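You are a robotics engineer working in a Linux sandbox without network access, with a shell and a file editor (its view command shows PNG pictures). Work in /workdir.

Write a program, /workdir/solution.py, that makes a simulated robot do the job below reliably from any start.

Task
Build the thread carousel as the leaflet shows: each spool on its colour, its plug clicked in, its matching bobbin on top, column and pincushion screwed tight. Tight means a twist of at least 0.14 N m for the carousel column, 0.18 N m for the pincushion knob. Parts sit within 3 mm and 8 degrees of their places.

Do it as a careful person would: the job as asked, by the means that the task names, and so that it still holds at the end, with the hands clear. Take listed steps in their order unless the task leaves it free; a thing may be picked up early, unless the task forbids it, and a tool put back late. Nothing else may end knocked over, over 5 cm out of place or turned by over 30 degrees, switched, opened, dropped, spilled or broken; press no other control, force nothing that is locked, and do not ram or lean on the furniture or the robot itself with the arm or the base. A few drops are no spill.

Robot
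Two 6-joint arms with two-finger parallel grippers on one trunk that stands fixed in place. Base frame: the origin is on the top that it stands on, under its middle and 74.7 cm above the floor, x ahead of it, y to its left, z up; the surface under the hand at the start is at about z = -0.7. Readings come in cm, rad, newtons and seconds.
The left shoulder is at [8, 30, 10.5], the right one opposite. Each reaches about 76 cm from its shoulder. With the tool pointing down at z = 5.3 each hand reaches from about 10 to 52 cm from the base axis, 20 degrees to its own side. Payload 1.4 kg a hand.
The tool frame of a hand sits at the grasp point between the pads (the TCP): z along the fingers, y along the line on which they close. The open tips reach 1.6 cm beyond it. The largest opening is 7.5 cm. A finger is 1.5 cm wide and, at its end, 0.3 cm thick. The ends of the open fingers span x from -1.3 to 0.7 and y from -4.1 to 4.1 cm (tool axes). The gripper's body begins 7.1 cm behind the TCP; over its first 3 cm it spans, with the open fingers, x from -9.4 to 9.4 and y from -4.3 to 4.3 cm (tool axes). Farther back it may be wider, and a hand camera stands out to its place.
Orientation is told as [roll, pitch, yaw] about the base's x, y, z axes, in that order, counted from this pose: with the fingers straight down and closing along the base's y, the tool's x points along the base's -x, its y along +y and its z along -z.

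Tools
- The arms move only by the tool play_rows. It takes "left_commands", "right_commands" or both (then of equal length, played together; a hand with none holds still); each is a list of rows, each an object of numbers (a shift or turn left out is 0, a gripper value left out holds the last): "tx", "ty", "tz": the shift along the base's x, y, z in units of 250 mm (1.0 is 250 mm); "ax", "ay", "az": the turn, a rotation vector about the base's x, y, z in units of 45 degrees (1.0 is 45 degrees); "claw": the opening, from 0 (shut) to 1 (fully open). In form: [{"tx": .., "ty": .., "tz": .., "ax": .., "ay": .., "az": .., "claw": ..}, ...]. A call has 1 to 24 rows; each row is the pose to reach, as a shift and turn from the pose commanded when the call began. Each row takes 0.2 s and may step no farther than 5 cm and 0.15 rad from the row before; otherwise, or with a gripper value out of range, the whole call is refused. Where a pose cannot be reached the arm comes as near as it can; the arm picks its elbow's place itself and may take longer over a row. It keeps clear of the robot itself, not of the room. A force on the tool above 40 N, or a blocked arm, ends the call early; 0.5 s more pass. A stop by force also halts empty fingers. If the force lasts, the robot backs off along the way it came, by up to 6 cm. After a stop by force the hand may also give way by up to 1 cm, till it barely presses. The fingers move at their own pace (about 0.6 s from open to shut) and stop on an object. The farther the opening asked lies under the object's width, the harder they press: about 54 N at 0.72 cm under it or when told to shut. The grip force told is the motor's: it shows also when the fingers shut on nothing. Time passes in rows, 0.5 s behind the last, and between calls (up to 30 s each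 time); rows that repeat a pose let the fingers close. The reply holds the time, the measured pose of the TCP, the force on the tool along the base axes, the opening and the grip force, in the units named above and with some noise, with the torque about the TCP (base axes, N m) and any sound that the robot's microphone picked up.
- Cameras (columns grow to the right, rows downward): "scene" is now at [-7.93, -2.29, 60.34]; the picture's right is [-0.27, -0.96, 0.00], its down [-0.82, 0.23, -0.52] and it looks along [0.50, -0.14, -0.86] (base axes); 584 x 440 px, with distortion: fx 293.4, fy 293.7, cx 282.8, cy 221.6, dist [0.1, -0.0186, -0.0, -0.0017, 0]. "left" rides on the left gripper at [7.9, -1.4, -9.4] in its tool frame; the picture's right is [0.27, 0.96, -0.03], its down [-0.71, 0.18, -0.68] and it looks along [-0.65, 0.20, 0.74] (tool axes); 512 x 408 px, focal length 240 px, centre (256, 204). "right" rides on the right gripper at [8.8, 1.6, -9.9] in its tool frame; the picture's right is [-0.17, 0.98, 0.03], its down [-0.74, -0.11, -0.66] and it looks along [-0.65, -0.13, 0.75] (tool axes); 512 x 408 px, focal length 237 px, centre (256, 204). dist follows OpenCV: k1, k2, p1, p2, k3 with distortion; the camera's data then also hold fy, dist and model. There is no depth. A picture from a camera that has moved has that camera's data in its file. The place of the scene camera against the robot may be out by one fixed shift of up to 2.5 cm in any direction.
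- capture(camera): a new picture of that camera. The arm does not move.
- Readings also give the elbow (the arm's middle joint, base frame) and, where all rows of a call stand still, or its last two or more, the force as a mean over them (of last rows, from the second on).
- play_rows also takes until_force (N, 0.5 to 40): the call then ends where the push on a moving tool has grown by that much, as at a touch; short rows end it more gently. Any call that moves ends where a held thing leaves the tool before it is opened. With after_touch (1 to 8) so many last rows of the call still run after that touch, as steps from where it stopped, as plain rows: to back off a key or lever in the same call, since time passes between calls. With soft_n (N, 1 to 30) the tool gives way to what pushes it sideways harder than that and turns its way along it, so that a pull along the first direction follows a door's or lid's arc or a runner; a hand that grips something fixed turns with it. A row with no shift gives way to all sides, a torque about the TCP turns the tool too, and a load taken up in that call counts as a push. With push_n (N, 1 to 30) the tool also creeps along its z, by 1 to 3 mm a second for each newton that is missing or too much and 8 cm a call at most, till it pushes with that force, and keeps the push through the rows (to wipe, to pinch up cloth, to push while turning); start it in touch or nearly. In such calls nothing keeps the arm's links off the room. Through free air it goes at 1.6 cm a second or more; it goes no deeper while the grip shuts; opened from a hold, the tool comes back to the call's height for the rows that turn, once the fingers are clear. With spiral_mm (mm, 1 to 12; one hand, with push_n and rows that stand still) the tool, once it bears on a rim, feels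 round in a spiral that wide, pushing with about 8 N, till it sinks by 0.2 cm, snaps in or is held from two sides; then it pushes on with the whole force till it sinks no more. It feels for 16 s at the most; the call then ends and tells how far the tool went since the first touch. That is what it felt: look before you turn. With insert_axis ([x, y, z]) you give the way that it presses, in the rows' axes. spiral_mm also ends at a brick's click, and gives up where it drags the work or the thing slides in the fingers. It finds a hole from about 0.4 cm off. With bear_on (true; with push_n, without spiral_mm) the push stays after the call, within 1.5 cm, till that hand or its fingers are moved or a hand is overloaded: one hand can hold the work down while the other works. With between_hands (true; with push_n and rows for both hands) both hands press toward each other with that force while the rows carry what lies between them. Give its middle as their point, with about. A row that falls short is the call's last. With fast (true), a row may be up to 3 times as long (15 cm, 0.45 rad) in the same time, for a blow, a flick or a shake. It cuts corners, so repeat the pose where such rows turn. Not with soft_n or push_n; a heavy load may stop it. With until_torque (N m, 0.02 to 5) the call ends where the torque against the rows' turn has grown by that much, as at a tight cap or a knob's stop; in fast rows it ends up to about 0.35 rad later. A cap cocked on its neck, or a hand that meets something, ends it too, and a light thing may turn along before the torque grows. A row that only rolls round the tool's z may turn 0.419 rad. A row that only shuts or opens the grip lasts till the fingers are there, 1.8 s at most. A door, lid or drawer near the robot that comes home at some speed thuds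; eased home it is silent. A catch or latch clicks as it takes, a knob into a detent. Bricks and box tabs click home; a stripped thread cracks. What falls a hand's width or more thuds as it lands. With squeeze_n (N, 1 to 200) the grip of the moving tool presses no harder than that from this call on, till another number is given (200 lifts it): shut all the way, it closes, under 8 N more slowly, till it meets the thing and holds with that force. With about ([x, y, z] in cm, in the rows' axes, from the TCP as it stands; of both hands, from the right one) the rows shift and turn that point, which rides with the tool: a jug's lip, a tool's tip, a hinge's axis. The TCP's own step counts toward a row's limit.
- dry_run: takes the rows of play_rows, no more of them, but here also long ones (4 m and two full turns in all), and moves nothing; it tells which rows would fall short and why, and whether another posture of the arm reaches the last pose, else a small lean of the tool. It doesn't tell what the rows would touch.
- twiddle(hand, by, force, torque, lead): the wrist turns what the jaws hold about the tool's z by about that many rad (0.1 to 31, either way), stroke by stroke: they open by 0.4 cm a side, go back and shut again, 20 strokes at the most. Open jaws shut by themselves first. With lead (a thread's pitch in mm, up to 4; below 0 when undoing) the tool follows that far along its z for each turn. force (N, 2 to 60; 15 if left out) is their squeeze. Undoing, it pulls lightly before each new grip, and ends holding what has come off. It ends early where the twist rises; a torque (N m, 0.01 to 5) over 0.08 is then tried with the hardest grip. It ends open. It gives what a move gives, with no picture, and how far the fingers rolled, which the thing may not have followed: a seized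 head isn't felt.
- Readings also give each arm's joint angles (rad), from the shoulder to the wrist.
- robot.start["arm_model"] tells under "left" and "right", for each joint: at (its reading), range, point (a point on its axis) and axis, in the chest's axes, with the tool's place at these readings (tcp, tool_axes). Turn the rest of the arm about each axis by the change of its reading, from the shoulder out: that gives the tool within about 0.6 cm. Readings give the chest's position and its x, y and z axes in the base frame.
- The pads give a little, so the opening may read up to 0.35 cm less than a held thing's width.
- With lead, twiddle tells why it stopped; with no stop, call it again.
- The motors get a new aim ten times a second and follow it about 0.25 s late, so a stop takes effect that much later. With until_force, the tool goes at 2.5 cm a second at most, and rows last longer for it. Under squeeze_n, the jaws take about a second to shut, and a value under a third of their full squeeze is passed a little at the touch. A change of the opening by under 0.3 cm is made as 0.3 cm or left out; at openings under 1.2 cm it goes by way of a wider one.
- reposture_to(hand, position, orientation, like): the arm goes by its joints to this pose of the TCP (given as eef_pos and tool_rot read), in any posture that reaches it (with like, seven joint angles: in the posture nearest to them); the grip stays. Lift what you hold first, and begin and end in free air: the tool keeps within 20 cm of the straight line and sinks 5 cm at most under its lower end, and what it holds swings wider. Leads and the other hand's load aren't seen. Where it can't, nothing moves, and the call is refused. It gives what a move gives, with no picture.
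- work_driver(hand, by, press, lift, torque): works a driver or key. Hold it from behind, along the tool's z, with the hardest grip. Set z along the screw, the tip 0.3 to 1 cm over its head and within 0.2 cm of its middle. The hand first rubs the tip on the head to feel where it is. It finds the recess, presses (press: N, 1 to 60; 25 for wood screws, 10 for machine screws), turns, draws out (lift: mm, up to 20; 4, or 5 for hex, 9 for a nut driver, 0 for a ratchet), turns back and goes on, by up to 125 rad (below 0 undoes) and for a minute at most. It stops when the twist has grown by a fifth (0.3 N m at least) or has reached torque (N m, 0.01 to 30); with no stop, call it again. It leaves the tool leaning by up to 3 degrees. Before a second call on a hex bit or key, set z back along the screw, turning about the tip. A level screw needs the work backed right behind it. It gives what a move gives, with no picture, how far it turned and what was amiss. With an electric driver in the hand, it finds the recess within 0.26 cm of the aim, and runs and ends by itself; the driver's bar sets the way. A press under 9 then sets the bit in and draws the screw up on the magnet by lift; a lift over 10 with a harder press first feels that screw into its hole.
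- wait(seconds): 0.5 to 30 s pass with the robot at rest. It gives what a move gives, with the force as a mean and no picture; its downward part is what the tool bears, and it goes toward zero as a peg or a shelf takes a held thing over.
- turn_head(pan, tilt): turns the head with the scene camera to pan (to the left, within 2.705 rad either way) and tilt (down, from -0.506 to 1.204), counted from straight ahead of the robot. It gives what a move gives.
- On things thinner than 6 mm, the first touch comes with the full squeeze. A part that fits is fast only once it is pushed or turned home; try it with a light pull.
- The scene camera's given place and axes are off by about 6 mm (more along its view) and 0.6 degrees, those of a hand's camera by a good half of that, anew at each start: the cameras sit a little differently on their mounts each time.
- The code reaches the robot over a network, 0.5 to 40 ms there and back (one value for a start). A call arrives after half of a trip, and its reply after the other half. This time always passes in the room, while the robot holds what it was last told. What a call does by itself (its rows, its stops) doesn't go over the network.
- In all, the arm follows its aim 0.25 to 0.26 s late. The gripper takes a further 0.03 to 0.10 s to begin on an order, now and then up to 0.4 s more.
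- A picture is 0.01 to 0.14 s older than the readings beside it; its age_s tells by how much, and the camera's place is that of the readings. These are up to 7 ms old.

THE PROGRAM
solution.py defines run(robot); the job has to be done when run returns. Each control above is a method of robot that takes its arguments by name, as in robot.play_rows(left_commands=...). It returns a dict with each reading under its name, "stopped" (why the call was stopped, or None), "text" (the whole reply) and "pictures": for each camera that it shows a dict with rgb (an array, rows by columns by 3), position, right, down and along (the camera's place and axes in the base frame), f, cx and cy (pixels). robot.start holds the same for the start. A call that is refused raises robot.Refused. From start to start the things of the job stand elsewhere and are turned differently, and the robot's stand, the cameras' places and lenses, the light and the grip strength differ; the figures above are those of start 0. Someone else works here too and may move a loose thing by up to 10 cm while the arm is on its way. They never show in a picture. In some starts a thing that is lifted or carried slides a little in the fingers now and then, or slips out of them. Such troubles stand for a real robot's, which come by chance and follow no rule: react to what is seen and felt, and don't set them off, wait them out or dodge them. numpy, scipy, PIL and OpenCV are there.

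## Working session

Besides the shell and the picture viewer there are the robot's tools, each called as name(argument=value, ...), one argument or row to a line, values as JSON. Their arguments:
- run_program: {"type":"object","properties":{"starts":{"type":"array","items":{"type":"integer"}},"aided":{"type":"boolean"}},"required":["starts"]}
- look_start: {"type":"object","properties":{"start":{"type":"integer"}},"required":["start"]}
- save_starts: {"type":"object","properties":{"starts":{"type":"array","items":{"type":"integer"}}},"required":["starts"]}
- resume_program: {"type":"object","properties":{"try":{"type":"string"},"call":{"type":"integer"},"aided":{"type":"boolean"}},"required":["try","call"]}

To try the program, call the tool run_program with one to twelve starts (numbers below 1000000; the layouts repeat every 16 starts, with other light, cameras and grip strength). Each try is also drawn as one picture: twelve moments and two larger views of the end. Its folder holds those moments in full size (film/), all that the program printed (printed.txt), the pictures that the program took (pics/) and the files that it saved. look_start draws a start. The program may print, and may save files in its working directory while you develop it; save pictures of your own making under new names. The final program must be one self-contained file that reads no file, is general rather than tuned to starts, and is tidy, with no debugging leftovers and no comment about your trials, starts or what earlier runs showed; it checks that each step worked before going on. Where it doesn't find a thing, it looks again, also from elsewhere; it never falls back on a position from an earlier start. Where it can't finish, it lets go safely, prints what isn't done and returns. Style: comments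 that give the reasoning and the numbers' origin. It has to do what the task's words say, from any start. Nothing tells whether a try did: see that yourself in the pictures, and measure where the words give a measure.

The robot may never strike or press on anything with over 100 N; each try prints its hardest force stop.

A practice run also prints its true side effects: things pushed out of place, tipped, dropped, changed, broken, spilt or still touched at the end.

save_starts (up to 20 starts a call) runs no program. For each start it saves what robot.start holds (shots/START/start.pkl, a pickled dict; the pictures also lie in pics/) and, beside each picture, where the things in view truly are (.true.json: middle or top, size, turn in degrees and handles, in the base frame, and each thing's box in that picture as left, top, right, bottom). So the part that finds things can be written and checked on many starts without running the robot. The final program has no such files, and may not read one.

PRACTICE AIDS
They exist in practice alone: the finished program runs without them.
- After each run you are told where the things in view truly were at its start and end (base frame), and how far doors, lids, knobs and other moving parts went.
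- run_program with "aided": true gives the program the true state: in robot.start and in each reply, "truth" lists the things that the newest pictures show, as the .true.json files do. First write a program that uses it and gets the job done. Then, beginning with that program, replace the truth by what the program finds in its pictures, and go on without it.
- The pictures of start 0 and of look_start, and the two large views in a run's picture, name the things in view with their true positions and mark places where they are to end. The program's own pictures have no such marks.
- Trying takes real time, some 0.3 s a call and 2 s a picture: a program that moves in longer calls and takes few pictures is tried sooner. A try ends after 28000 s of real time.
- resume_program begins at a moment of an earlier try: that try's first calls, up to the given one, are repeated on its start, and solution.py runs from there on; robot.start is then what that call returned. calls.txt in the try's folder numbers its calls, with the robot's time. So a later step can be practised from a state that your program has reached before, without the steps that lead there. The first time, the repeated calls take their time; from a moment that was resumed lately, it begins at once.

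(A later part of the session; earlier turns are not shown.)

```bash
cd /workdir && cat src/40_arm.py
```

```text
# ---------------------------------------------------------------- an arm

class Setback(Exception):
    """A step didn't work out; the caller looks again and starts it anew."""


class NoWay(Setback):
    """The arm can't get there; it hasn't moved."""


STIFFNESS = np.array([80, 80, 80, 10, 10, 10])  # N m for each rad that a joint is behind its aim


def hiddenness(spots, eyes, solids):
    """For lines of sight: 0 if one passes the solids by 1.2 cm, up to 1.5 if it goes through one."""
    points = np.linspace(spots, eyes, 12)[1:-1]
    return np.clip(1.2 - np.min([solid.distance(points) for solid in solids], (0, 1)), 0, 1.5)


class Arm:
    """Moves one hand by its true pose on the mat.

    The readings are off by how the arm is mounted and by a fixed angle in each joint (mount and offsets, fitted to
    the pictures), and by some play and sag (residue, taken from the latest picture).
    """

    def __init__(self, rig, side):
        start = rig.robot.start
        self.rig, self.side = rig, side
        self.inward = 1 if side == 'right' else -1  # the sense of a bearing toward the other arm
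        self.chain = Chain(start['arm_model'][side], np.array(start['chest position']))
        self.home = self.posture
        self.aim = self.reading  # rows count from the pose last commanded, which the robot doesn't tell
        self.sure = False  # whether that guess has been checked
        self.mount, self.offsets, self.residue = rig.stand, np.zeros(6), Pose()
        self.records = []  # postures as read, each with the hand's pose as seen
        self.camera = self.reading.inv @ View(start['pictures'][side]).pose
        self.shapes = {}
        self.held, self.grip, self.planned = None, None, None  # the thing in the fingers; its pose in tool axes, true and meant

    def value(self, name):
        return self.rig.state[f'{self.side}_{name}']

    @property
    def other(self):
        return next(arm for arm in self.rig.arms if arm is not self)

    @property
    def gap(self):
        return self.value('finger_gap')

    @property
    def reading(self):
        return Pose(self.value('eef_pos'), Rotation.from_euler('xyz', self.value('tool_rot')).as_matrix() @ DOWN)

    @property
    def posture(self):
        reading = self.reading
        return self.chain.posture(reading.p, reading.R)

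    @property
    def pose(self):
        return Pose(*self.places(self.posture))

    @property
    def foot(self):
        return self.mount(self.chain.foot)

    def places(self, postures):
        """The hand's true place and axes at postures as read."""
        p, R = self.chain.tool(postures + self.offsets)
        return self.mount(p) + self.residue.p, self.residue.R @ self.mount.R @ R

    def postures(self, poses):
        """The postures, as read, at which the hand truly has these poses."""
        back = self.mount.inv
        p, R = np.array([pose.p for pose in poses]), np.array([pose.R for pose in poses])
        return self.chain.posture(back(p - self.residue.p), back.R @ self.residue.R.T @ R) - self.offsets

    def margin(self, postures):
        return np.minimum(self.chain.margin(postures), self.chain.margin(postures + self.offsets))

    def shape(self, gap=None):
        gap = round(self.gap if gap is None else gap, 1)
        if gap not in self.shapes:
            self.shapes[gap] = HandShape(gap, self.camera)
        return self.shapes[gap]

    # ---- clearance

    def limbs(self, posture=None):
        """The arm as solids, for the other one to keep clear of: its links, then its hand."""
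        posture = self.posture if posture is None else posture
        shoulder, elbow, wrist, hub = self.mount(self.chain.joints(posture))
        hand, hinge = Pose(*self.places(posture)), self.mount.R @ self.chain.hinge(posture)
        return [Solid.rod(shoulder, elbow, 4.5), Solid.rod(elbow, wrist, 6), Solid.rod(wrist, hub, 4),
                Solid.rod(hub, hub + 6 * hinge, 3.5), Solid.rod(hub, hand((-4.4, 0, -11)), 3.5),
                Solid.rod(hand((-2, 0, -12)), hand(self.camera.p), 2.4),
                Solid(hand @ Pose((-4, 0, -6.5)), 5.4, self.gap / 2 + 4, 4),
                Solid(hand @ Pose((-1.7, 0, -0.5)), 2.4, self.gap / 2 + 1, 2.1)]

    def clearance(self, postures, solids, gap=None, load=None):
        """How near the hand, its wrist and its load come to the solids and to the arm's own foot and upper link."""
        balls = self.shape(gap).balls
        if load is not None:
            balls = np.vstack([balls, np.c_[load, np.zeros(len(load))]])
        p, R = self.places(postures)
        joints = self.mount(self.chain.joints(postures))
        motor = joints[:, 3] + 5.5 * self.chain.hinge(postures) @ self.mount.R.T
        forearm = [joints[:, 1] * share + joints[:, 2] * (1 - share) for share in (0, 0.3, 0.65, 1)]
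        points = np.concatenate([p[:, None] + balls[:, :3] @ R.transpose(0, 2, 1), np.stack([motor] + forearm, 1)], 1)
        radii = np.r_[balls[:, 3], 4, 4, 5, 6, 6]
        link = unit(joints[:, 1] - joints[:, 0])[:, None]
        hand = points[:, :-4] - joints[:, :1]
        along = np.clip((hand * link).sum(2), 0, self.chain.lengths[0])[..., None]
        # The robot keeps the hand out of a box round its foot; the sizes are where dry_run draws the line, plus 0.5 cm.
        foot = Solid(self.mount @ Pose(self.chain.foot), 4.0, 10.5, 6.4).distance(points[:, :-4])
        nearest = (np.minimum(np.minimum(norm(hand - along * link) - 3.2, norm(hand) - 4.1), foot) - radii[:-4]).min(1)
        for solid in solids:
            rows = np.minimum(solid.distance(p - 7 * R[:, :, 2]) - 15, solid.distance(joints[:, 2]) - 32) < nearest
            if rows.any():
                nearest[rows] = np.minimum(nearest[rows], (solid.distance(points[rows]) - radii).min(1))
        return nearest

    def load(self):
        """Points over the held thing, in tool axes."""
        return None if self.held is None else np.vstack([s.corners()[::3] for s in self.held.shape.solids(self.grip)])

    # ---- moving

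    def rows(self, postures):
        p, R = self.chain.tool(np.array(postures))
        turns = turn_of(R @ self.aim.R.T)
        for before, vector in zip(turns, turns[1:]):  # the robot blends the vectors, so they must not flip at half a turn
            if norm(vector - before) > np.pi:
                vector -= 2 * np.pi * unit(vector)
        moves = np.c_[(p - self.aim.p) / 25, turns / (45 * DEG)]
        return [dict(zip(('tx', 'ty', 'tz', 'ax', 'ay', 'az'), move)) for move in moves.tolist()]

    def play(self, postures, gap=None, **options):
        """Commands postures, one a row. Where a move is cut short, the robot counts anew from where both hands are."""
        for first in range(0, len(postures), 24):
            batch = postures[first:first + 24]
            rows = self.rows(batch)
            if gap is not None:
                rows[1:] = [dict(row, claw=float(np.clip(gap / WIDEST, 0, 1))) for row in rows[1:]]
            reply = self.rig.call('play_rows', **{f'{self.side}_commands': rows}, **options)
            trouble = reply['stopped'] or next((reply[key] for key in reply if 'out of reach' in key), None)
            self.aim = Pose(*self.chain.tool(batch[-1]))
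            for arm in self.rig.arms if trouble else ():
                arm.aim, arm.sure = arm.reading, False
            if self.held and self.gap < 0.15:
                thing, self.held = self.held, None
                thing.last = Pose((*self.pose.p[:2], thing.last.p[2]), thing.last.R)
                raise Setback(f'the {thing} slipped out of the fingers')
            if trouble:
                raise Setback(f'the {self.side} arm stopped: {trouble}')

    def paced(self, stops, pace=1.0):
        """Postures along straight lines in joint space, no farther apart than a row may step (5 cm, 0.15 rad)."""
        postures = []
        for a, b in zip(stops, stops[1:]):
            p, R = self.chain.tool(np.linspace(a, b, 13))
            angle = norm(turn_of(R[1:] @ R[:-1].transpose(0, 2, 1))).max()
            count = int(12 * max(norm(np.diff(p, axis=0)).max() / 4.5, angle / 0.14) / pace) + 1
            postures += list(np.linspace(a, b, count + 1)[1:])
        return np.array(postures)

    @property
    def aimed(self):
        return self.chain.posture(self.aim.p, self.aim.R)

    def routes(self, start, goal):
        """Ways to try, as postures to pass: straight, lifted from the shoulder, by the rest posture, then by chance."""
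        def lifted(posture, by):
            return posture - by * np.eye(6)[1]

        def drawn_in(posture, roll):
            return np.r_[posture[0], self.rest[1:5], roll]

        yield []
        for by in (0.12, 0.25, 0.4, -0.25, 0.6, -0.5):
            yield [lifted((start + goal) / 2, by)]
            yield [lifted(start, by), lifted(goal, by)]
        yield [drawn_in(start, start[5]), drawn_in(goal, goal[5])]
        chance = np.random.default_rng(0)
        for wide in np.linspace(0.15, 0.7, 120):
            yield [lifted(end, wide / 2) + wide * chance.normal(size=6) * [0.5, 0.5, 0.7, 0.7, 0.7, 1] for end in (start, goal)]

    def travel(self, goal, gap=None):
        """Takes the arm to a posture by a way that keeps 2 cm from everything, or what its two ends allow."""
        start, load, solids = self.aimed, self.load(), self.rig.obstacles() + self.other.limbs()
        if gap and gap < self.gap - 0.15:  # the fingers close first and open last, so that the hand travels narrow
            self.play([start] * 2, gap)
        if self.other.held is not None:
            solids += self.other.held.shape.solids(self.other.pose @ self.other.grip)
        ends = self.clearance(np.array([start, goal]), solids, load=load)
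        best = (-FAR, None)
        for stops in self.routes(start, goal) if ends[1] > -0.5 else ():
            stops = [start, *(np.clip(stop, self.chain.low + 0.05, self.chain.high - 0.05) for stop in stops), goal]
            way = self.paced(stops, 0.4)
            gone = np.cumsum(norm(np.diff(self.chain.tool(np.vstack([start, way]))[0], axis=0)))
            wanted = np.minimum(2.0, np.minimum(ends[0] + 0.15 * gone, ends[1] + 0.15 * (gone[-1] - gone)) - 0.3)
            spare = (self.clearance(way, solids, load=load) - wanted).min()
            if spare > max(best[0], -1.0) and self.can_do(way[np.linspace(0, len(way) - 1, min(len(way), 24)).astype(int)]):
                best = (spare, stops)
            if best[0] >= 0:
                break
        if best[1] is None:
            raise NoWay(f'the {self.side} arm finds no free way')
        way = [start, *self.paced(best[1])]
        self.play([*way[:-1], goal + 0.3 * (way[-2] - goal), goal])  # the last step is split, to come in gently
        if gap and gap > self.gap + 0.15:
            self.play([goal] * 2, gap)
        if not self.sure:  # in free air, the hand comes to rest at the commanded pose
            self.shake_down([goal])
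            self.aim, self.sure = self.reading, True

    def can_do(self, postures):
        """Asks the robot, which knows its own body better than the solids here."""
        try:
            reply = self.rig.robot.dry_run(**{f'{self.side}_commands': self.rows(postures)})
        except self.rig.robot.Refused:
            return False
        return not any('fall short' in key for key in reply)

    @property
    def rest(self):
        """Drawn back and raised, the hand over the arm's own part of the mat."""
        return np.array([0.15 * self.inward, -2.25, 2.0, -0.25, 0, 0])

    def park(self):
        if norm(self.aimed - self.rest) > 0.08:
            with contextlib.suppress(NoWay):  # the other arm then has to get round it
                self.travel(self.rest)

    def line(self, goal, step=1.5):
        """Postures along the straight line to a pose."""
        start = self.pose
        if start.angle_to(goal) > 0.5:
            raise Setback('a short move would turn the hand farther than was planned')
        count = int(max(norm(goal.p - start.p) / step, start.angle_to(goal) / 0.09)) + 1
        postures = self.postures([start.toward(goal, (k + 1) / count) for k in range(count)])
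        return np.clip(postures, self.chain.low, self.chain.high - 0.025)

    @property
    def dead_band(self):
        """How far friction holds each joint short of its aim (rad), as read after slow moves. It grows with the load."""
        reach = norm((self.chain.joints(self.aimed)[3] - self.chain.foot)[:2])
        return np.array([0.006, 0.004 + 0.00033 * reach, 0.011, 0.011, 0.011, 0.009])

    def track(self, postures, **options):
        """Passes through postures, each joint aimed ahead by what its friction holds it back."""
        lead = 0.8 * self.dead_band * np.tanh(np.diff(np.vstack([self.posture, postures]), axis=0) / 0.002)
        aims = np.clip(postures + lead, self.chain.low, self.chain.high)
        self.play(self.paced([self.aimed, *aims], 3 if options.get('fast') else 1), **options)

    def glide(self, goal, step=1.5):
        self.track(self.line(goal, step))

    def draw_up(self, height):
        """Raises the hand, and where the arm's own foot is in the way, takes it outward too."""
        out = unit((self.pose.p - self.foot) * [1, 1, 0])
        goals = [self.pose.shifted(height * unit(EZ + slant * out)) for slant in (0, 0.4, 1, 2.5, -0.5)]
        self.glide(next((goal for goal in goals if self.can_do(self.line(goal, 0.8))), goals[0]), 0.8)

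    def follow(self, poses, **options):
        self.track(self.postures(poses[1:]), **options)

    def push(self, posture, force):
        """Bears down with a force (N) on what the hand touches at a posture: each joint is aimed ahead by its share."""
        aim = posture - force * self.chain.jacobian(posture, self.chain.tool(posture)[0])[:, 2] / 100 / STIFFNESS
        self.play(self.paced([*np.linspace(self.aimed, aim, 4), *self.shiver([aim, aim], 0.8, 0.4)]))

    def twist(self):
        """The clockwise twist on what the hand grips (N m): the mean of the torque told and of what the roll joint's lag
        behind its aim amounts to. Both hold about 0.08 N m of the joint's own friction."""
        return (self.value('moment')[2] + STIFFNESS[5] * (self.aimed - self.posture)[5] / -self.pose.axis[2]) / 2 - 0.08

    def shiver(self, postures, first, last):
        """Aims that swing about the postures by so many dead bands. This keeps each joint in the middle of its band,
        and the fingertips some 0.7 mm from their aim instead of 5. Neighbouring joints swing against each other."""
        size = np.linspace(first, last, len(postures)) * (-1.0) ** np.arange(len(postures))
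        return [*(postures + np.outer(size, self.dead_band * [1, 1, -1, 1, -1, 1])), postures[-1]]

    def shake_down(self, postures):
        self.play(self.paced([self.aimed, *postures[:-1], *self.shiver([postures[-1]] * 11, 2.2, 0.8)]))

    def settle(self, goal):
        """Brings the hand exactly to a nearby pose. A small miss is mostly chance, a large one mostly the load's sag."""
        postures, miss = self.line(goal), FAR
        for _ in range(3):
            self.shake_down(postures)
            before, miss = miss, norm((self.reading.p - self.aim.p) * [1, 1, 0.6])
            note('settle', _, self.reading.p - self.aim.p, self.value('ft_force'))
            if miss > 0.8 * before > 0.2:  # no better, so it rests on something
                self.sure = False
                break
            self.aim, postures = self.aim.toward(self.reading, np.clip(3 * miss, 0.3, 0.85)), postures[-1:]
            if miss < 0.14:
                break

    def sink(self, goal, stir=0.0):
        """Creeps straight to a pose, or round it at a radius."""
        circle = stir * heading(np.arange(10) * 36 * DEG)
        postures = self.postures([goal.shifted(shift) for shift in circle] + [goal]) if stir else self.line(goal, 0.14)
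        lead = 0.2 * self.dead_band * np.tanh((postures[-1] - self.posture) / 0.005)
        self.play(self.paced([self.aimed, *self.shiver([*(postures + lead), postures[-1], postures[-1]], 1.6, 1.3)]))

    def fingers(self, gap, squeeze=None):
        """Opens or shuts the fingers, after taking any strain off the arm."""
        self.play([self.posture] * 2, gap, **({'squeeze_n': squeeze} if squeeze else {}))

    # ---- seeing

    def look(self):
        """Takes a picture, and from the mat's lines in it learns where the hand truly is."""
        view = View(self.rig.robot.capture(camera=self.side)['pictures'][self.side])
        view.arm, view.posture, view.pose = self, self.posture, self.pose @ self.camera
        self.anchor(view)
        if view.anchored and self.records:
            hand = view.pose @ self.camera.inv
            if len(self.records) < 30 and min(norm(view.posture - posture) for posture, _ in self.records) > 0.4:
                self.records.append((view.posture, hand))
                self.calibrate()
            self.is_at(hand)
        return view

    def screen(self, view):
        """Marks what the gripper, the furniture and the arms hide in a picture."""
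        view.sight = np.minimum(view.frame(), self.shape().sight(view))
        card = self.rig.stand @ self.rig.leaflet
        v, u = np.nonzero(view.patch(card(CARD), 4))
        depth = (card.p - view.pose.p) @ card.R[:, 0] / (view.rays(np.c_[u, v]) @ view.pose.R.T @ card.R[:, 0])
        view.sight[v, u] = np.minimum(view.sight[v, u], depth)
        for solid in self.rig.fixtures() + self.other.limbs()[:6] + self.limbs(view.posture)[:1]:
            view.screen(solid.corners())

    def anchor(self, view):
        self.screen(view)
        strokes = strokes_of(view.rgb)
        places = view.on_plane(strokes.mean(1), 0)
        strokes = strokes[view.shows(places) & self.rig.on_mat(places)] if len(strokes) else strokes
        seen = pose_on_grid(view, strokes, *((0.3, 0.01) if self.records else (1.5, 0.07)))
        view.pose, view.anchored = seen or view.pose, seen is not None

    def calibrate(self):
        """Fits the arm's mount and its joints' offsets to the records; what is left is about 1 mm and 0.3 degrees."""
        postures, hands = zip(*self.records)
        seen_p, seen_R = np.array([hand.p for hand in hands]), np.array([hand.R for hand in hands])
        self.residue = Pose()

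        def misses(x):
            self.mount = self.rig.stand.turned(x[3:6] * DEG, self.rig.stand(self.chain.foot)).shifted(x[:3])
            self.offsets = x[6:] * [0.1, 0.5, 0.5, 3, 3, 3] * DEG
            p, R = self.places(np.array(postures))
            return np.r_[x, (p - seen_p).ravel() / 0.12, turn_of(R @ seen_R.transpose(0, 2, 1)).ravel() / 0.005]

        self.misses = misses(least_squares(misses, np.zeros(12), loss='soft_l1', f_scale=2, max_nfev=12).x)

    def look_at(self, spot, distance, avoid=None, slant=0.0):
        """Takes a picture of a spot, if it can at a slant from straight above, and away from a direction to avoid."""
        ray = unit([-0.5, 0, 0.87])  # in tool axes: passes just before the fingertips
        axes = [turn(tilt) @ turn(yaw * EZ) @ DOWN for tilt in lattice(0.75, 0.25) for yaw in np.arange(18) * 20 * DEG]
        poses = [Pose(spot - R @ (self.camera.p + distance * ray), R) for R in axes]
        postures, rays = self.postures(poses), np.array(axes) @ ray
        cost = np.abs(np.arccos(-rays[:, 2]) - slant) * (1 + 3 * slant) + 0.12 * norm(postures - self.posture)
        if avoid is not None:
            cost -= 3 * np.minimum(norm(rays - avoid), 0.6)
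        solids = self.rig.obstacles() + self.other.limbs()
        cost += hiddenness(spot - 3.5 * rays, spot - distance * rays, solids)
        for k in [k for k in np.argsort(cost) if self.margin(postures[k]) > 0.08][:60]:
            if self.clearance(postures[k:k + 1], solids, load=self.load())[0] > 3:
                try:
                    self.travel(postures[k], None if self.held else WIDEST)
                    return self.look()
                except NoWay:
                    continue

    def is_at(self, pose):
        self.residue = Pose()
        model = self.pose
        self.residue = Pose(pose.p - model.p, pose.R @ model.R.T)

    def find_camera(self, pictures):
        """The camera sits some mm from where its data say; the open fingers in its pictures tell where."""
        fingers = Wire([chain(side, 0.15) for side in pair(FINGER_OUTLINE, self.gap)])
        views = [View(picture) for picture in pictures]
        for view in views:
            view.pose = self.camera
        guesses = [Pose(self.camera.axis * k) for k in np.arange(-1.2, 1.3, 0.3)]
        shifts = lattice(1.2, 0.06, *self.camera.R.T[:2])
        pose = max((view.search(fingers, guesses, shifts, blur=2)[0] for view in views[:3]), key=lambda r: r[0])[1]
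        pose = fit(views, fingers, pose, [0.4] * 3 + [0.003] * 3, Pose(), reaches=(5, 3, 2, 1.5, 1.5))
        self.finger_score = [view.scores(fingers, pose)[0] for view in views], pose.p
        self.camera, self.shapes = pose.inv @ self.camera, {}
```

```bash
cd /workdir && cat src/60_bench.py src/70_plan.py
```

```text
# ---------------------------------------------------------------- finding the things

# Ranges of hue (degrees) and saturation against the grey mat, with room for the light's cast.
PAINTS = {'red': (-25, 17, 0.35, 9), 'yellow': (43, 70, 0.45, 9), 'green': (90, 165, 0.2, 9), 'blue': (-165, -105, 0.25, 9),
          'purple': (-85, -30, 0.25, 9), 'wood': (27, 50, 0.2, 0.62), 'brown': (8, 36, 0.18, 0.9)}
CREAM = np.array([2.33, 0.33, -1.67], np.float32)  # lightness plus twice the warmth: a plug has 6 % more red than blue
THREADS = ('red', 'yellow', 'green', 'blue')
# Each kind's shape, and the ways it can rest on the mat, the usual one first: degrees from upright, height of its middle.
KINDS = {'base': (BASE, {0: 0}), 'block': (BLOCK, {90: 1.0}), 'column': (COLUMN, {91: 1.53, 0: 5.125}),
         'dish': (DISH, {0: 0.7, 180: 0.7}), 'knob': (KNOB, {0: 2.475, 62: 2.2, 90: 2.1}), 'spool': (SPOOL, {0: 2.25, 90: 1.65}),
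         'bobbin': (BOBBIN, {0: 0.585, 90: 1.03}), 'plug': (PLUG, {96: 0.85}), 'thimble': (THIMBLE, {0: 1.0, 98: 0.85, 180: 1.0})}


def painted(colours, paint):
    low, high, least, most = PAINTS[paint]
    hue, saturation = np.angle(colours, True), np.abs(colours)
    return (hue > low) & (hue < high) & (saturation > least) & (saturation < most)


class Thing:
    def __init__(self, kind, paint=None):
        self.kind, self.paint = kind, paint
        self.shape, self.tilts = KINDS[kind]
        self.drawn = self.shape  # what is matched to pictures: for the base, all that is fitted on it too
        self.pose, self.last = None, None  # where it rests; while it is held or lost, where it rested last
        self.seat = None  # its pose on the base, once it is fitted
        self.setbacks = 0

    def __str__(self):
        return f'{self.paint} {self.kind}' if self.kind in ('spool', 'bobbin') else self.kind

    def leave(self):
        self.pose, self.last = None, self.pose or self.last

    def as_usual(self, pose):
        return abs(pose.axis[2] - np.cos(next(iter(self.tilts)) * DEG)) < 0.05

    def resting(self, tilt, count):
        """The ways it can rest over the origin at a tilt, in so many directions if that shows."""
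        R = turn(tilt * DEG * EY)
        poses = [Pose(self.tilts[tilt] * EZ, R)]
        if self.kind == 'block':  # it may also stand on its narrow side
            poses.append(Pose(BLOCK.half[1] * EZ, R @ turn(90 * DEG * EZ)))
        yaws = np.linspace(0, 2 * np.pi, count if tilt or self.kind == 'base' else 1, endpoint=False)
        return [pose.turned(yaw * EZ, pose.p) for pose in poses for yaw in yaws]

    def likeness(self, view, pose):
        score = view.scores(self.drawn, pose)[0]
        if self.kind != 'plug':
            return score
        # A plug's edges are faint, but all along it is lighter and warmer than the mat on both sides.
        stations = np.linspace(-1.5, 1.5, 11)
        axis = pose(np.outer(stations, EZ))
        out = np.outer(PLUG.radius_at(stations) + 0.3, unit(np.cross(pose.axis, pose.p - view.pose.p)))
        middle, *sides = (np.log(sample(view.image, view.project(axis + k * out)) + 6) @ CREAM for k in (0, 1, -1))
        return 0.7 * score + 0.45 * np.mean(np.tanh((middle - np.max(sides, 0)) / 0.08) * view.shows(axis))

    def refit(self, views, pose, reaches=(3, 2, 1.5, 1.5)):
        """Slides and turns a resting pose onto the views' edges; gives its score over the views that show it."""
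        views = [view for view in views if view.share(self.drawn, pose) > 0.6 * self.shape.least_seen]
        if not views:
            return 0, pose
        pose = fit(views, self.drawn, pose, [1, 1, 0, 0, 0, 0.3], reaches=reaches)
        weights = [(view.share(self.drawn, pose) / view.grain(pose.p)) ** 2 + 1e-9 for view in views]
        odds = 1 if self.as_usual(pose) else 0.9 if self.setbacks else 0.8
        return odds * np.average([self.likeness(view, pose) for view in views], weights=weights), pose

    def match(self, view, views, pixel, tilts=None):
        """The resting pose near a pixel's ray that fits best, with its score."""
        size = max(self.shape.height, 2 * self.shape.radius)
        results = []
        for tilt in tilts or self.tilts:
            poses = [pose.shifted(view.on_plane(pixel, pose.p[2]) * [1, 1, 0]) for pose in self.resting(tilt, 30)]
            grain = view.grain(poses[0].p)
            step = max(size / 22, 1.2 * grain)
            blur = min(int(0.7 * step / grain), 5)
            for _, pose in view.search(self.drawn, poses, lattice(0.45 * size, step), blur)[:3]:
                score, pose = self.refit([view], pose, (2 + 2 * blur, 2 + blur, 2))
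                turns = {'base': (72, 144, 216, 288), 'plug': (180,), 'column': (180,)}.get(self.kind, ())
                results += [(score, pose)] + [self.refit([view], pose.turned(a * DEG * EZ, pose.p)) for a in turns]
        results = [self.refit(views, pose) for _, pose in sorted(results, key=lambda result: -result[0])[:3]]
        return max(results, key=lambda result: result[0])


class Bench:
    """What lies where on the mat."""

    def __init__(self, rig):
        self.rig = rig
        self.things = [Thing('base', 'wood'), Thing('block', 'brown'), Thing('column', 'wood'), Thing('dish', 'yellow'),
                       Thing('knob', 'purple'), *(Thing(kind, paint) for kind in ('spool', 'bobbin') for paint in THREADS),
                       *(Thing('plug') for _ in THREADS), Thing('thimble')]
        self.base = self.things[0]

    def all(self, kind):
        return [thing for thing in self.things if thing.kind == kind]

    @property
    def fitted(self):
        return [thing for thing in self.things if thing.seat]

    def solids(self, but=()):
        return [solid for thing in self.things if thing.pose and thing not in but for solid in thing.shape.solids(thing.pose)]

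    def unknown(self, view):
        """The pixels that look at the mat, and that no known thing accounts for."""
        if view.open_mat is None:
            places = view.on_plane(np.indices(view.sight.shape[::-1]).T.astype(float), 1.5)
            view.open_mat = view.shows(places) & self.rig.on_mat(places) & (norm(places - view.pose.p) < 60)
            view.open_mat &= ~view.patch(self.rig.stand(self.rig.leaflet(CARD)), 4)  # it shows the same things
            view.colour = view.colours(view.open_mat if view.open_mat.any() else view.sight >= 0)
        mask = view.open_mat.copy()
        for solid in self.solids():
            mask &= ~view.patch(solid.corners(), int(0.2 / view.grain(solid.pose.p)) + 2)
        return mask

    def covered(self, spots, view):
        """Which spots of the mat a picture shows from near enough, with room round each for a small thing."""
        around = spots[:, None] + lattice(1.8, 1.8) + EZ
        shown = view.past(self.solids()).shows(around.reshape(-1, 3)).reshape(len(spots), -1)
        return shown.all(1) & (norm(spots - view.pose.p) < 42)

    def blobs(self, view, paint):
        """Patches of a paint that nothing accounts for: sharpness of the view there, area (cm2), view and pixel."""
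        mask = (self.unknown(view) & painted(view.colour, paint)).astype(np.uint8)
        mask = cv2.morphologyEx(cv2.morphologyEx(mask, cv2.MORPH_OPEN, np.ones((2, 2))), cv2.MORPH_CLOSE, np.ones((7, 7)))
        _, _, stats, middles = cv2.connectedComponentsWithStats(mask)
        grains = [view.grain(view.on_plane(middle, 1)) for middle in middles]
        return [(1 / grain, count * grain ** 2, view, middle)
                for grain, count, middle in zip(grains, stats[:, cv2.CC_STAT_AREA], middles)][1:]

    def spots(self, views):
        """Light or dark spots of about a centimetre that nothing accounts for, as view and pixel.

        Those come first that show in every picture of their place: a glint on the robot is elsewhere in the next one.
        """
        spots, maps, worth = [], [], []
        for view in views:
            gy, gx = np.gradient(cv2.GaussianBlur(np.log(view.image + 6) @ CREAM, (0, 0), 3))
            (gxy, gxx), gyy = np.gradient(gx), np.gradient(gy, axis=0)
            bend = np.abs(gxx + gyy) / 2 - np.hypot((gxx - gyy) / 2, gxy)  # the lesser curvature: lines have none
            near, unknown = cv2.dilate(bend, np.ones((13, 13))), self.unknown(view)
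            peaks = (bend == near) & (bend > 0.001) & unknown & (np.abs(view.colour) < 0.25)
            spots += [(view, pixel) for pixel in np.argwhere(peaks)[:, ::-1].astype(float)]
            worth += list(0.4 * np.log(np.minimum(bend[peaks], 0.006)))
            maps.append(np.where(unknown, np.log(np.clip(near / 0.001, 0.3, 6)), 0))
        if not spots:
            return []
        places = np.array([view.on_plane(pixel, 1) for view, pixel in spots])
        votes = np.array([sample(votes, view.project(places), cv2.INTER_NEAREST) for view, votes in zip(views, maps)])
        worth = worth + votes.sum(0) / ((votes != 0).sum(0) + 1)
        likely = self.rig.may_lie(places, 1)
        return [spots[k] for k in np.argsort(-worth) if likely[k]]

    def find(self, thing, views):
        """Looks for a painted thing in some pictures, among what no other thing accounts for."""
        face = 1.6 * thing.shape.radius * max(thing.shape.height, 1.6 * thing.shape.radius)
        blobs = [blob for view in views for blob in self.blobs(view, thing.paint) if blob[1] > 0.2 * face]
        best = (0.45, None)
        for _, _, view, pixel in sorted(blobs, key=lambda b: -b[0] * min(b[1] / face, 1.5 * face / b[1]))[:4]:
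            best = max(best, thing.match(view, views, pixel), key=lambda result: result[0])
            if best[0] > 0.7:
                break
        thing.score, thing.pose = best

    def find_pale(self, things, views):
        """Looks for white plugs or the steel thimble, which have no colour to go by."""
        tried, found, kinds = [], [], {thing.kind: thing for thing in things}
        for view, pixel in self.spots(views):
            place = view.on_plane(pixel, 1)
            if sum(norm(place - other) < 2.5 for other in tried) < 2 and len(tried) < 12 + len(views):
                tried.append(place)
                found += [(*thing.match(view, views, pixel), kind) for kind, thing in kinds.items()]
        self.found = found
        for score, pose, kind in sorted(found, key=lambda result: -result[0]):
            missing = [thing for thing in things if thing.kind == kind and thing.pose is None]
            free = self.rig.may_lie(pose.p, 1) and all(solid.distance(pose.p) > 0.3 for solid in self.solids())
            if score > 0.44 and missing and free:
                missing[0].score, missing[0].pose = score, pose

    def find_all(self, views, things):
        for thing in things:
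            if thing.paint:
                self.find(thing, views)
        for thing in self.fitted:
            thing.pose = self.base.pose and self.base.pose @ thing.seat
        if not all(thing.paint for thing in things):
            self.find_pale([thing for thing in things if not thing.paint], views)

    def follow(self, thing, view, afresh=False):
        """Corrects a loose thing's pose from a close picture; afresh, it may also lie quite differently."""
        view = view.past(self.solids([thing]))
        guesses = [thing.pose, view.search(thing.shape, [thing.pose], lattice(1.0, 0.07))[0][1]]
        score, pose = max((thing.refit([view], pose) for pose in guesses), key=lambda result: result[0])
        if afresh:
            score, pose = max((score, pose), thing.match(view, [view], view.project(thing.pose.p)), key=lambda result: result[0])
        score = max(score, view.scores(thing.shape, pose)[0])  # in the hand's shadow, edges tell more than lightness
        note('follow', thing, score, pose.p - thing.pose.p, pose.angle_to(thing.pose) / DEG, view.anchored)
        if score < (0.36 if thing.paint or afresh else 0.26):  # the bare mat scores up to 0.2
            thing.leave()
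            raise Setback(f'the {thing} is not where it was')
        thing.pose = pose

    def review(self, view):
        """Looks anew for the loose things that a picture should show in their places and doesn't. Gives those that moved."""
        moved = []
        for thing in self.things[1:] if view.anchored else ():
            if thing.pose and not thing.seat and norm(thing.pose.p - view.pose.p) < 36 and view.share(thing.shape, thing.pose) > 0.9:
                clear = view.past_load().past(self.solids([thing])).share(thing.shape, thing.pose) > 0.9
                if clear and view.scores(thing.shape, thing.pose, lattice(0.6, 0.1)).max() < 0.2:
                    thing.leave()
                    self.find_all([view], [thing])
                    note('REVIEW', thing, thing.pose and thing.pose.p - thing.last.p)
                    moved += [thing] if thing.pose else []
                    thing.pose = thing.pose or thing.last  # it is sought when its turn comes
        return moved

    def seat(self, thing, seat):
        """Notes a thing's pose on the base, or with None that it isn't on it."""
        thing.seat, thing.pose = seat, seat and self.base.pose @ seat
        self.base.drawn = Assembly([(BASE, Pose())] + [(other.shape, other.seat) for other in self.fitted])

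    def follow_carousel(self, view):
        """Corrects the carousel's pose, and the hand's against it, from a close picture."""
        base = self.base
        if view.share(base.drawn, base.pose) < base.drawn.least_seen:
            return
        guess = view.search(base.drawn, [base.pose], lattice(0.8, 0.08))[0][1]
        loose = [1, 1, 0.04, 0.003, 0.003, 0.1] if view.anchored else [1, 1, 0.3, 0.01, 0.01, 0.1]
        seen = fit([view.past_load()], base.drawn, guess, loose, reaches=(5, 3, 2, 1.5, 1.5))
        score = view.past_load().scores(base.drawn, seen)[0]
        note('carousel', score, seen.p - base.pose.p, turn_of(seen.R @ base.pose.R.T) / DEG, view.anchored)
        if score < 0.4:
            for thing in [base] + self.fitted:
                thing.leave()
            raise Setback('the carousel is not where it was')
        if view.anchored:
            base.pose = Pose(seen.p * [1, 1, 0], swing(seen.axis, EZ) @ seen.R)
        view.pose = base.pose @ seen.inv @ view.pose
        view.arm.is_at(view.pose @ view.arm.camera.inv)
        for thing in self.fitted:
            thing.pose = base.pose @ thing.seat

    def sighted(self, thing, seat, view, play, rise):
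        """Where a fitted thing is in a picture, within some play and rise of a seat: score (None if hidden) and pose."""
        own = [(thing.shape, seat)]
        shape = Assembly([(other.shape, other.seat) for other in self.fitted if other is not thing] + own, own)
        view = view.past_load()
        if view.shows(view.trace(shape, self.base.pose)[0]).sum() < 0.3 * len(view.trace(thing.shape, self.base.pose @ seat)[0]):
            return None, self.base.pose @ seat
        guess = view.search(shape, [self.base.pose], np.outer(np.arange(0, rise + 0.01, 0.05), EZ))[0][1]
        pose = fit([view], shape, guess, [play, play, min(rise, 0.1), 0, 0, 0])
        note('sighted', thing, view.scores(shape, pose)[0], pose.p - self.base.pose.p)
        return view.scores(shape, pose)[0], pose @ seat

    def disc_paints(self, views):
        """The colours of the four discs round the spools' pins."""
        votes = np.zeros((4, 4))
        for view, (k, post) in itertools.product(views, enumerate(POSTS[1:])):
            self.unknown(view)
            points = self.base.pose(ring(post, 1.4, 0.3)[0])
            u, v = np.round(view.project(points[view.shows(points)])).astype(int).T
            votes[k] += [np.abs(view.colour[v, u]) @ painted(view.colour[v, u], paint) for paint in THREADS]
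        return [THREADS[k] for k in max(itertools.permutations(range(4)), key=lambda order: votes[range(4), order].sum())]


# ---------------------------------------------------------------- choosing grips

# Where the pads pinch each kind (cm over its foot), how far back from the fingertips, and the opening to come with.
PINCH = {'column': (6.6, 0.8, 4.8), 'spool': (3.3, 0.8, 5.0), 'plug': (1.9, 0.45, 3.2), 'bobbin': (0.65, 0.4, 3.6),
         'thimble': (1.15, 0.55, 3.4), 'dish': (0.85, 0.5, 7.4), 'knob': (2.5, 0.7, 5.9)}
LEANS = [*range(-140, 141, 10), -65, -55]


def upright(pose):
    return abs(pose.axis[2]) > 0.9


def square(pose, across):
    """A round thing's pose, spun about its own axis until its y points as near a direction as it can."""
    x = unit(np.cross(across, pose.axis))
    return Pose(pose.p, np.array([x, np.cross(pose.axis, x), pose.axis]).T)


def grounded(thing, pose):
    """A pose raised or lowered until the thing just touches the mat."""
    radii, heights = thing.shape.profile.T
    return Pose((*pose.p[:2], (radii * norm(pose.axis[:2]) - heights * pose.axis[2]).max()), pose.R)


class Grip(Pose):
    """A thing's pose in tool axes, with the opening to come with."""

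    def __init__(self, pose, gap):
        super().__init__(pose.p, pose.R)
        self.gap = gap


def grip_of(thing, lean, height=None):
    """The grip in which the fingers close across a thing's axis and lean against that axis.

    At lean 0 the hand comes from the thing's top; below 0 its camera's side sinks toward the thing's foot.
    """
    usual, back, gap = PINCH[thing.kind]
    aside = 0.15 + np.clip(lean / 80, -0.35, 0.35) * (thing.shape.height < 1.5)  # flat things go in the tips' low corner
    return Grip((Pose(thing.shape.at(height or usual), turn(lean * DEG * EY) @ DOWN) @ Pose((aside, 0, back - TIP))).inv, gap)


def rough_grips(plug):
    """Shallow grips of a lying plug from any side, to fetch it out of a corner. The pads may turn it as they close."""
    frame, grips = square(plug.pose, np.cross(EZ, plug.pose.axis)), []
    for yaw, bank, lean in itertools.product(range(0, 360, 10), range(-16, 17, 8), range(-40, 41, 10)):
        axes = Rotation.from_euler('ZXY', (yaw, bank, lean), degrees=True).as_matrix() @ DOWN
        grip = (Pose(frame(PLUG.at(PINCH['plug'][0])), axes) @ Pose((0.15 + lean / 130, 0, 0.3 - abs(bank) / 200 - TIP))).inv @ frame
        grips.append(Grip(grip, round(2.4 + (PLUG.height - 2 * PLUG.radius) * grip.axis[1] ** 2, 1)))
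    return sorted(grips, key=lambda grip: grip.gap)


class Grasp:
    """One arm's way to hold a thing at some place; across is the direction of the thing's y there."""

    def __init__(self, arm, thing, grip, across, cost):
        self.arm, self.thing, self.grip, self.across, self.cost = arm, thing, grip, across, cost

    def hand(self, pose):
        return square(pose, self.across) @ self.grip.inv


def hand_costs(arm, hands, gap, lift, spot, solids, watched=True):
    """How awkward each pose of a hand is that works at a spot and comes straight down by lift; inf if it won't do."""
    low, high = arm.postures(hands), arm.postures([hand.shifted(lift * EZ) for hand in hands])
    margin, rise = np.minimum(arm.margin(low), arm.margin(high)), np.array([hand.axis[2] for hand in hands])
    able = np.nonzero((margin > 0.06) & (norm(low - high) < 1.5) & (rise < -0.2))[0]
    costs = np.full(len(hands), np.inf)
    if len(able):
        under = [solid for solid in solids if solid.distance(np.r_[spot[:2], solid.pose.p[2]]) < 0]
        around = [solid for solid in solids if solid not in under] + arm.other.limbs(arm.other.rest)
        free = np.minimum(arm.clearance(low[able], around, gap), arm.clearance(high[able], around, gap))
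        balls = arm.shape(gap).balls
        points = np.array([hands[k](balls[:, :3]) for k in able])
        over = np.min([solid.distance(points) for solid in under], 0) - balls[:, 3]
        free = np.minimum(free, over[:, balls[:, 2] < -3].min(1) - 0.2)  # the tips are meant to come near what is under
        # The hand's camera should see the spot, and from above: a level view can't tell how far off things are.
        eyes = np.array([hands[k](arm.camera.p) for k in able])
        level = np.maximum([0.45 + hands[k].R[2] @ arm.camera.axis for k in able], 0)
        blind = 2 * hiddenness(spot, eyes, around) + 6 * level ** 2
        cost = (0.6 / np.clip(free, 0.1, 3) + 0.1 / np.minimum(margin[able], 0.5) + 0.1 * low[able, 5] ** 2
                + 0.7 * (1 + rise[able]) + 0.03 * max(norm(spot - arm.foot) - 42, 0) + watched * blind)
        costs[able] = np.where((free > 0.2) & (over.min(1) > 0.04), cost, np.inf)
    return costs


def grasps(arm, thing, pose, grips, lift, solids):
    """For each of the grips that will do, the best grasp of a thing at a pose."""
    if upright(pose):
        directions = heading(np.arange(24) * 15 * DEG)
        grips = [grip for grip in grips if grip.axis[2] * pose.axis[2] < -0.2]
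    else:
        directions = np.outer([1, -1], unit(np.cross(EZ, pose.axis)))
    frames, found = [square(pose, across) for across in directions], {}
    for gap, group in itertools.groupby(grips, lambda grip: grip.gap):
        group = list(group)
        hands = [frame @ back for back in (grip.inv for grip in group) for frame in frames]
        costs = hand_costs(arm, hands, gap, lift, pose.p, solids).reshape(len(group), -1) + 2 * min(abs(group[0].axis[1]), 0.6)
        costs += arm.rig.chance.uniform(0, max(thing.setbacks - 1, 0), costs.shape)  # don't keep failing in the same way
        found.update({grip: Grasp(arm, thing, grip, directions[row.argmin()], row.min())
                      for grip, row in zip(group, costs) if row.min() < np.inf})
    return found


def best_pair(picks, places):
    """Cost, pick and place of the best way to carry in one grip, from each arm's grasps at both ends."""
    pairs = [(pick[grip].cost + place[grip].cost, pick[grip], place[grip])
             for pick, place in zip(picks, places) for grip in pick if grip in place]
    return min(pairs, key=lambda pair: pair[0], default=(np.inf, None, None))


def stopovers(rig, thing, start, takers, solids):
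    """Poses like a given one on free parts of the mat, within easy reach of the arms that are to take it from there."""
    spots = rig.mat_spots()
    spots = spots[(rig.stand.inv(spots)[:, 0] > 11) & (np.abs(rig.stand.inv(spots)[:, 1]) < 42)]
    size = max(thing.shape.radius, thing.shape.height / 2 * (not upright(start)))
    room = np.min([solid.distance(spots + 0.5 * EZ) for solid in solids[1:]], 0) - size
    poses = []
    for arm in takers:
        far = np.maximum(norm(spots - arm.other.foot) - 42, 0) * (norm(start.p - arm.foot) > 50)
        worth = np.minimum(room, 7) - 0.2 * np.abs(norm(spots - arm.foot) - 29) - 0.3 * far - 0.05 * norm(spots - start.p)
        worth[room < 2.5] = -np.inf
        for _ in range(7):
            spot = spots[worth.argmax()]
            if worth.max() > -np.inf:
                worth[norm(spots - spot) < 7] = -np.inf
                pose = grounded(thing, Pose(spot, start.R))
                poses += [pose.turned(yaw * DEG * EZ, spot) for yaw in range(0, 1 if abs(pose.axis[2]) > 0.99 else 360, 20)]
    return poses


def next_carry(rig, thing, goal=None, lift=0):
    """The next carry on a thing's way to a goal: the pick, the place, and the stopover (None if it goes straight).

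    A stopover on the mat hands it to the other arm, or turns it so that one grip can then stand it up.
    Without a goal, it just gets the thing out of the way.
    """
    solids, start = rig.obstacles([thing]), thing.pose
    grips = [grip_of(thing, lean) for lean in LEANS if upright(start) or abs(lean) >= 20]

    def at(pose, choices=(grips, grips), lift=3):
        return [grasps(arm, thing, pose, choice, lift, solids) if pose else {} for arm, choice in zip(rig.arms, choices)]

    picks, places = at(start), at(goal, lift=lift)
    best = (*best_pair(picks, places), None)
    if best[0] > (2.6 if upright(start) else 3.4):  # else two carries can't be the easier way
        if thing.kind == 'plug' and all(grasp.cost > 2 for pick in picks for grasp in pick.values()):
            for pick, rough in zip(picks, at(start, [rough_grips(thing)] * 2)):
                pick.update({grasp.grip: grasp for grasp in sorted(rough.values(), key=lambda grasp: grasp.cost)[:12]})
        able = [arm for arm, pick in zip(rig.arms, picks) if pick]
        poses = stopovers(rig, thing, start, able and ([arm for arm, place in zip(rig.arms, places) if place] or able), solids)
        if goal and start.axis[2] < 0.9 and thing.kind not in ('plug', 'column'):
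            # It has fallen over. So near the mat a hand can turn it by 80 degrees; from 20 it tips upright by itself.
            hinge = unit(np.cross(start.axis, EZ) + 1e-3 * EY)
            poses += stopovers(rig, thing, start.turned(min(np.arccos(start.axis[2]), 80 * DEG) * hinge, start.p), able, solids)
        for pose in poses:
            onward = min(best_pair(at(pose, places), places)[0], 20 - 15 * pose.axis[2])  # a second stopover may help
            if onward + 1.2 < best[0]:
                cost, pick, place = best_pair(picks, at(pose, picks))
                best = min(best, (0.7 * cost + onward + 0.5, pick, place, pose), key=lambda way: way[0])
    note('plan', thing, best[0], *(best[1] and (best[1].arm.side, best[1].cost, best[2].cost, np.arctan2(best[1].grip.axis[0], -best[1].grip.axis[2]) / DEG, best[1].grip.axis[1]) or ()), best[3] and best[3].p)
    return best[1] and best[1:]


def make_room(rig, thing):
    """A carry that takes a loose part away from beside a thing that no hand can get at."""
    near = [other for other in rig.bench.things if other.kind in PINCH and other.pose and not other.seat and other is not thing]
    for other in sorted(near, key=lambda other: norm(other.pose.p - thing.pose.p) - other.pose.p[2])[:2]:
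        carry = norm(other.pose.p - thing.pose.p) < 9 and next_carry(rig, other)
        if carry:
            return carry
    raise NoWay(f'neither hand can carry the {thing}')
```

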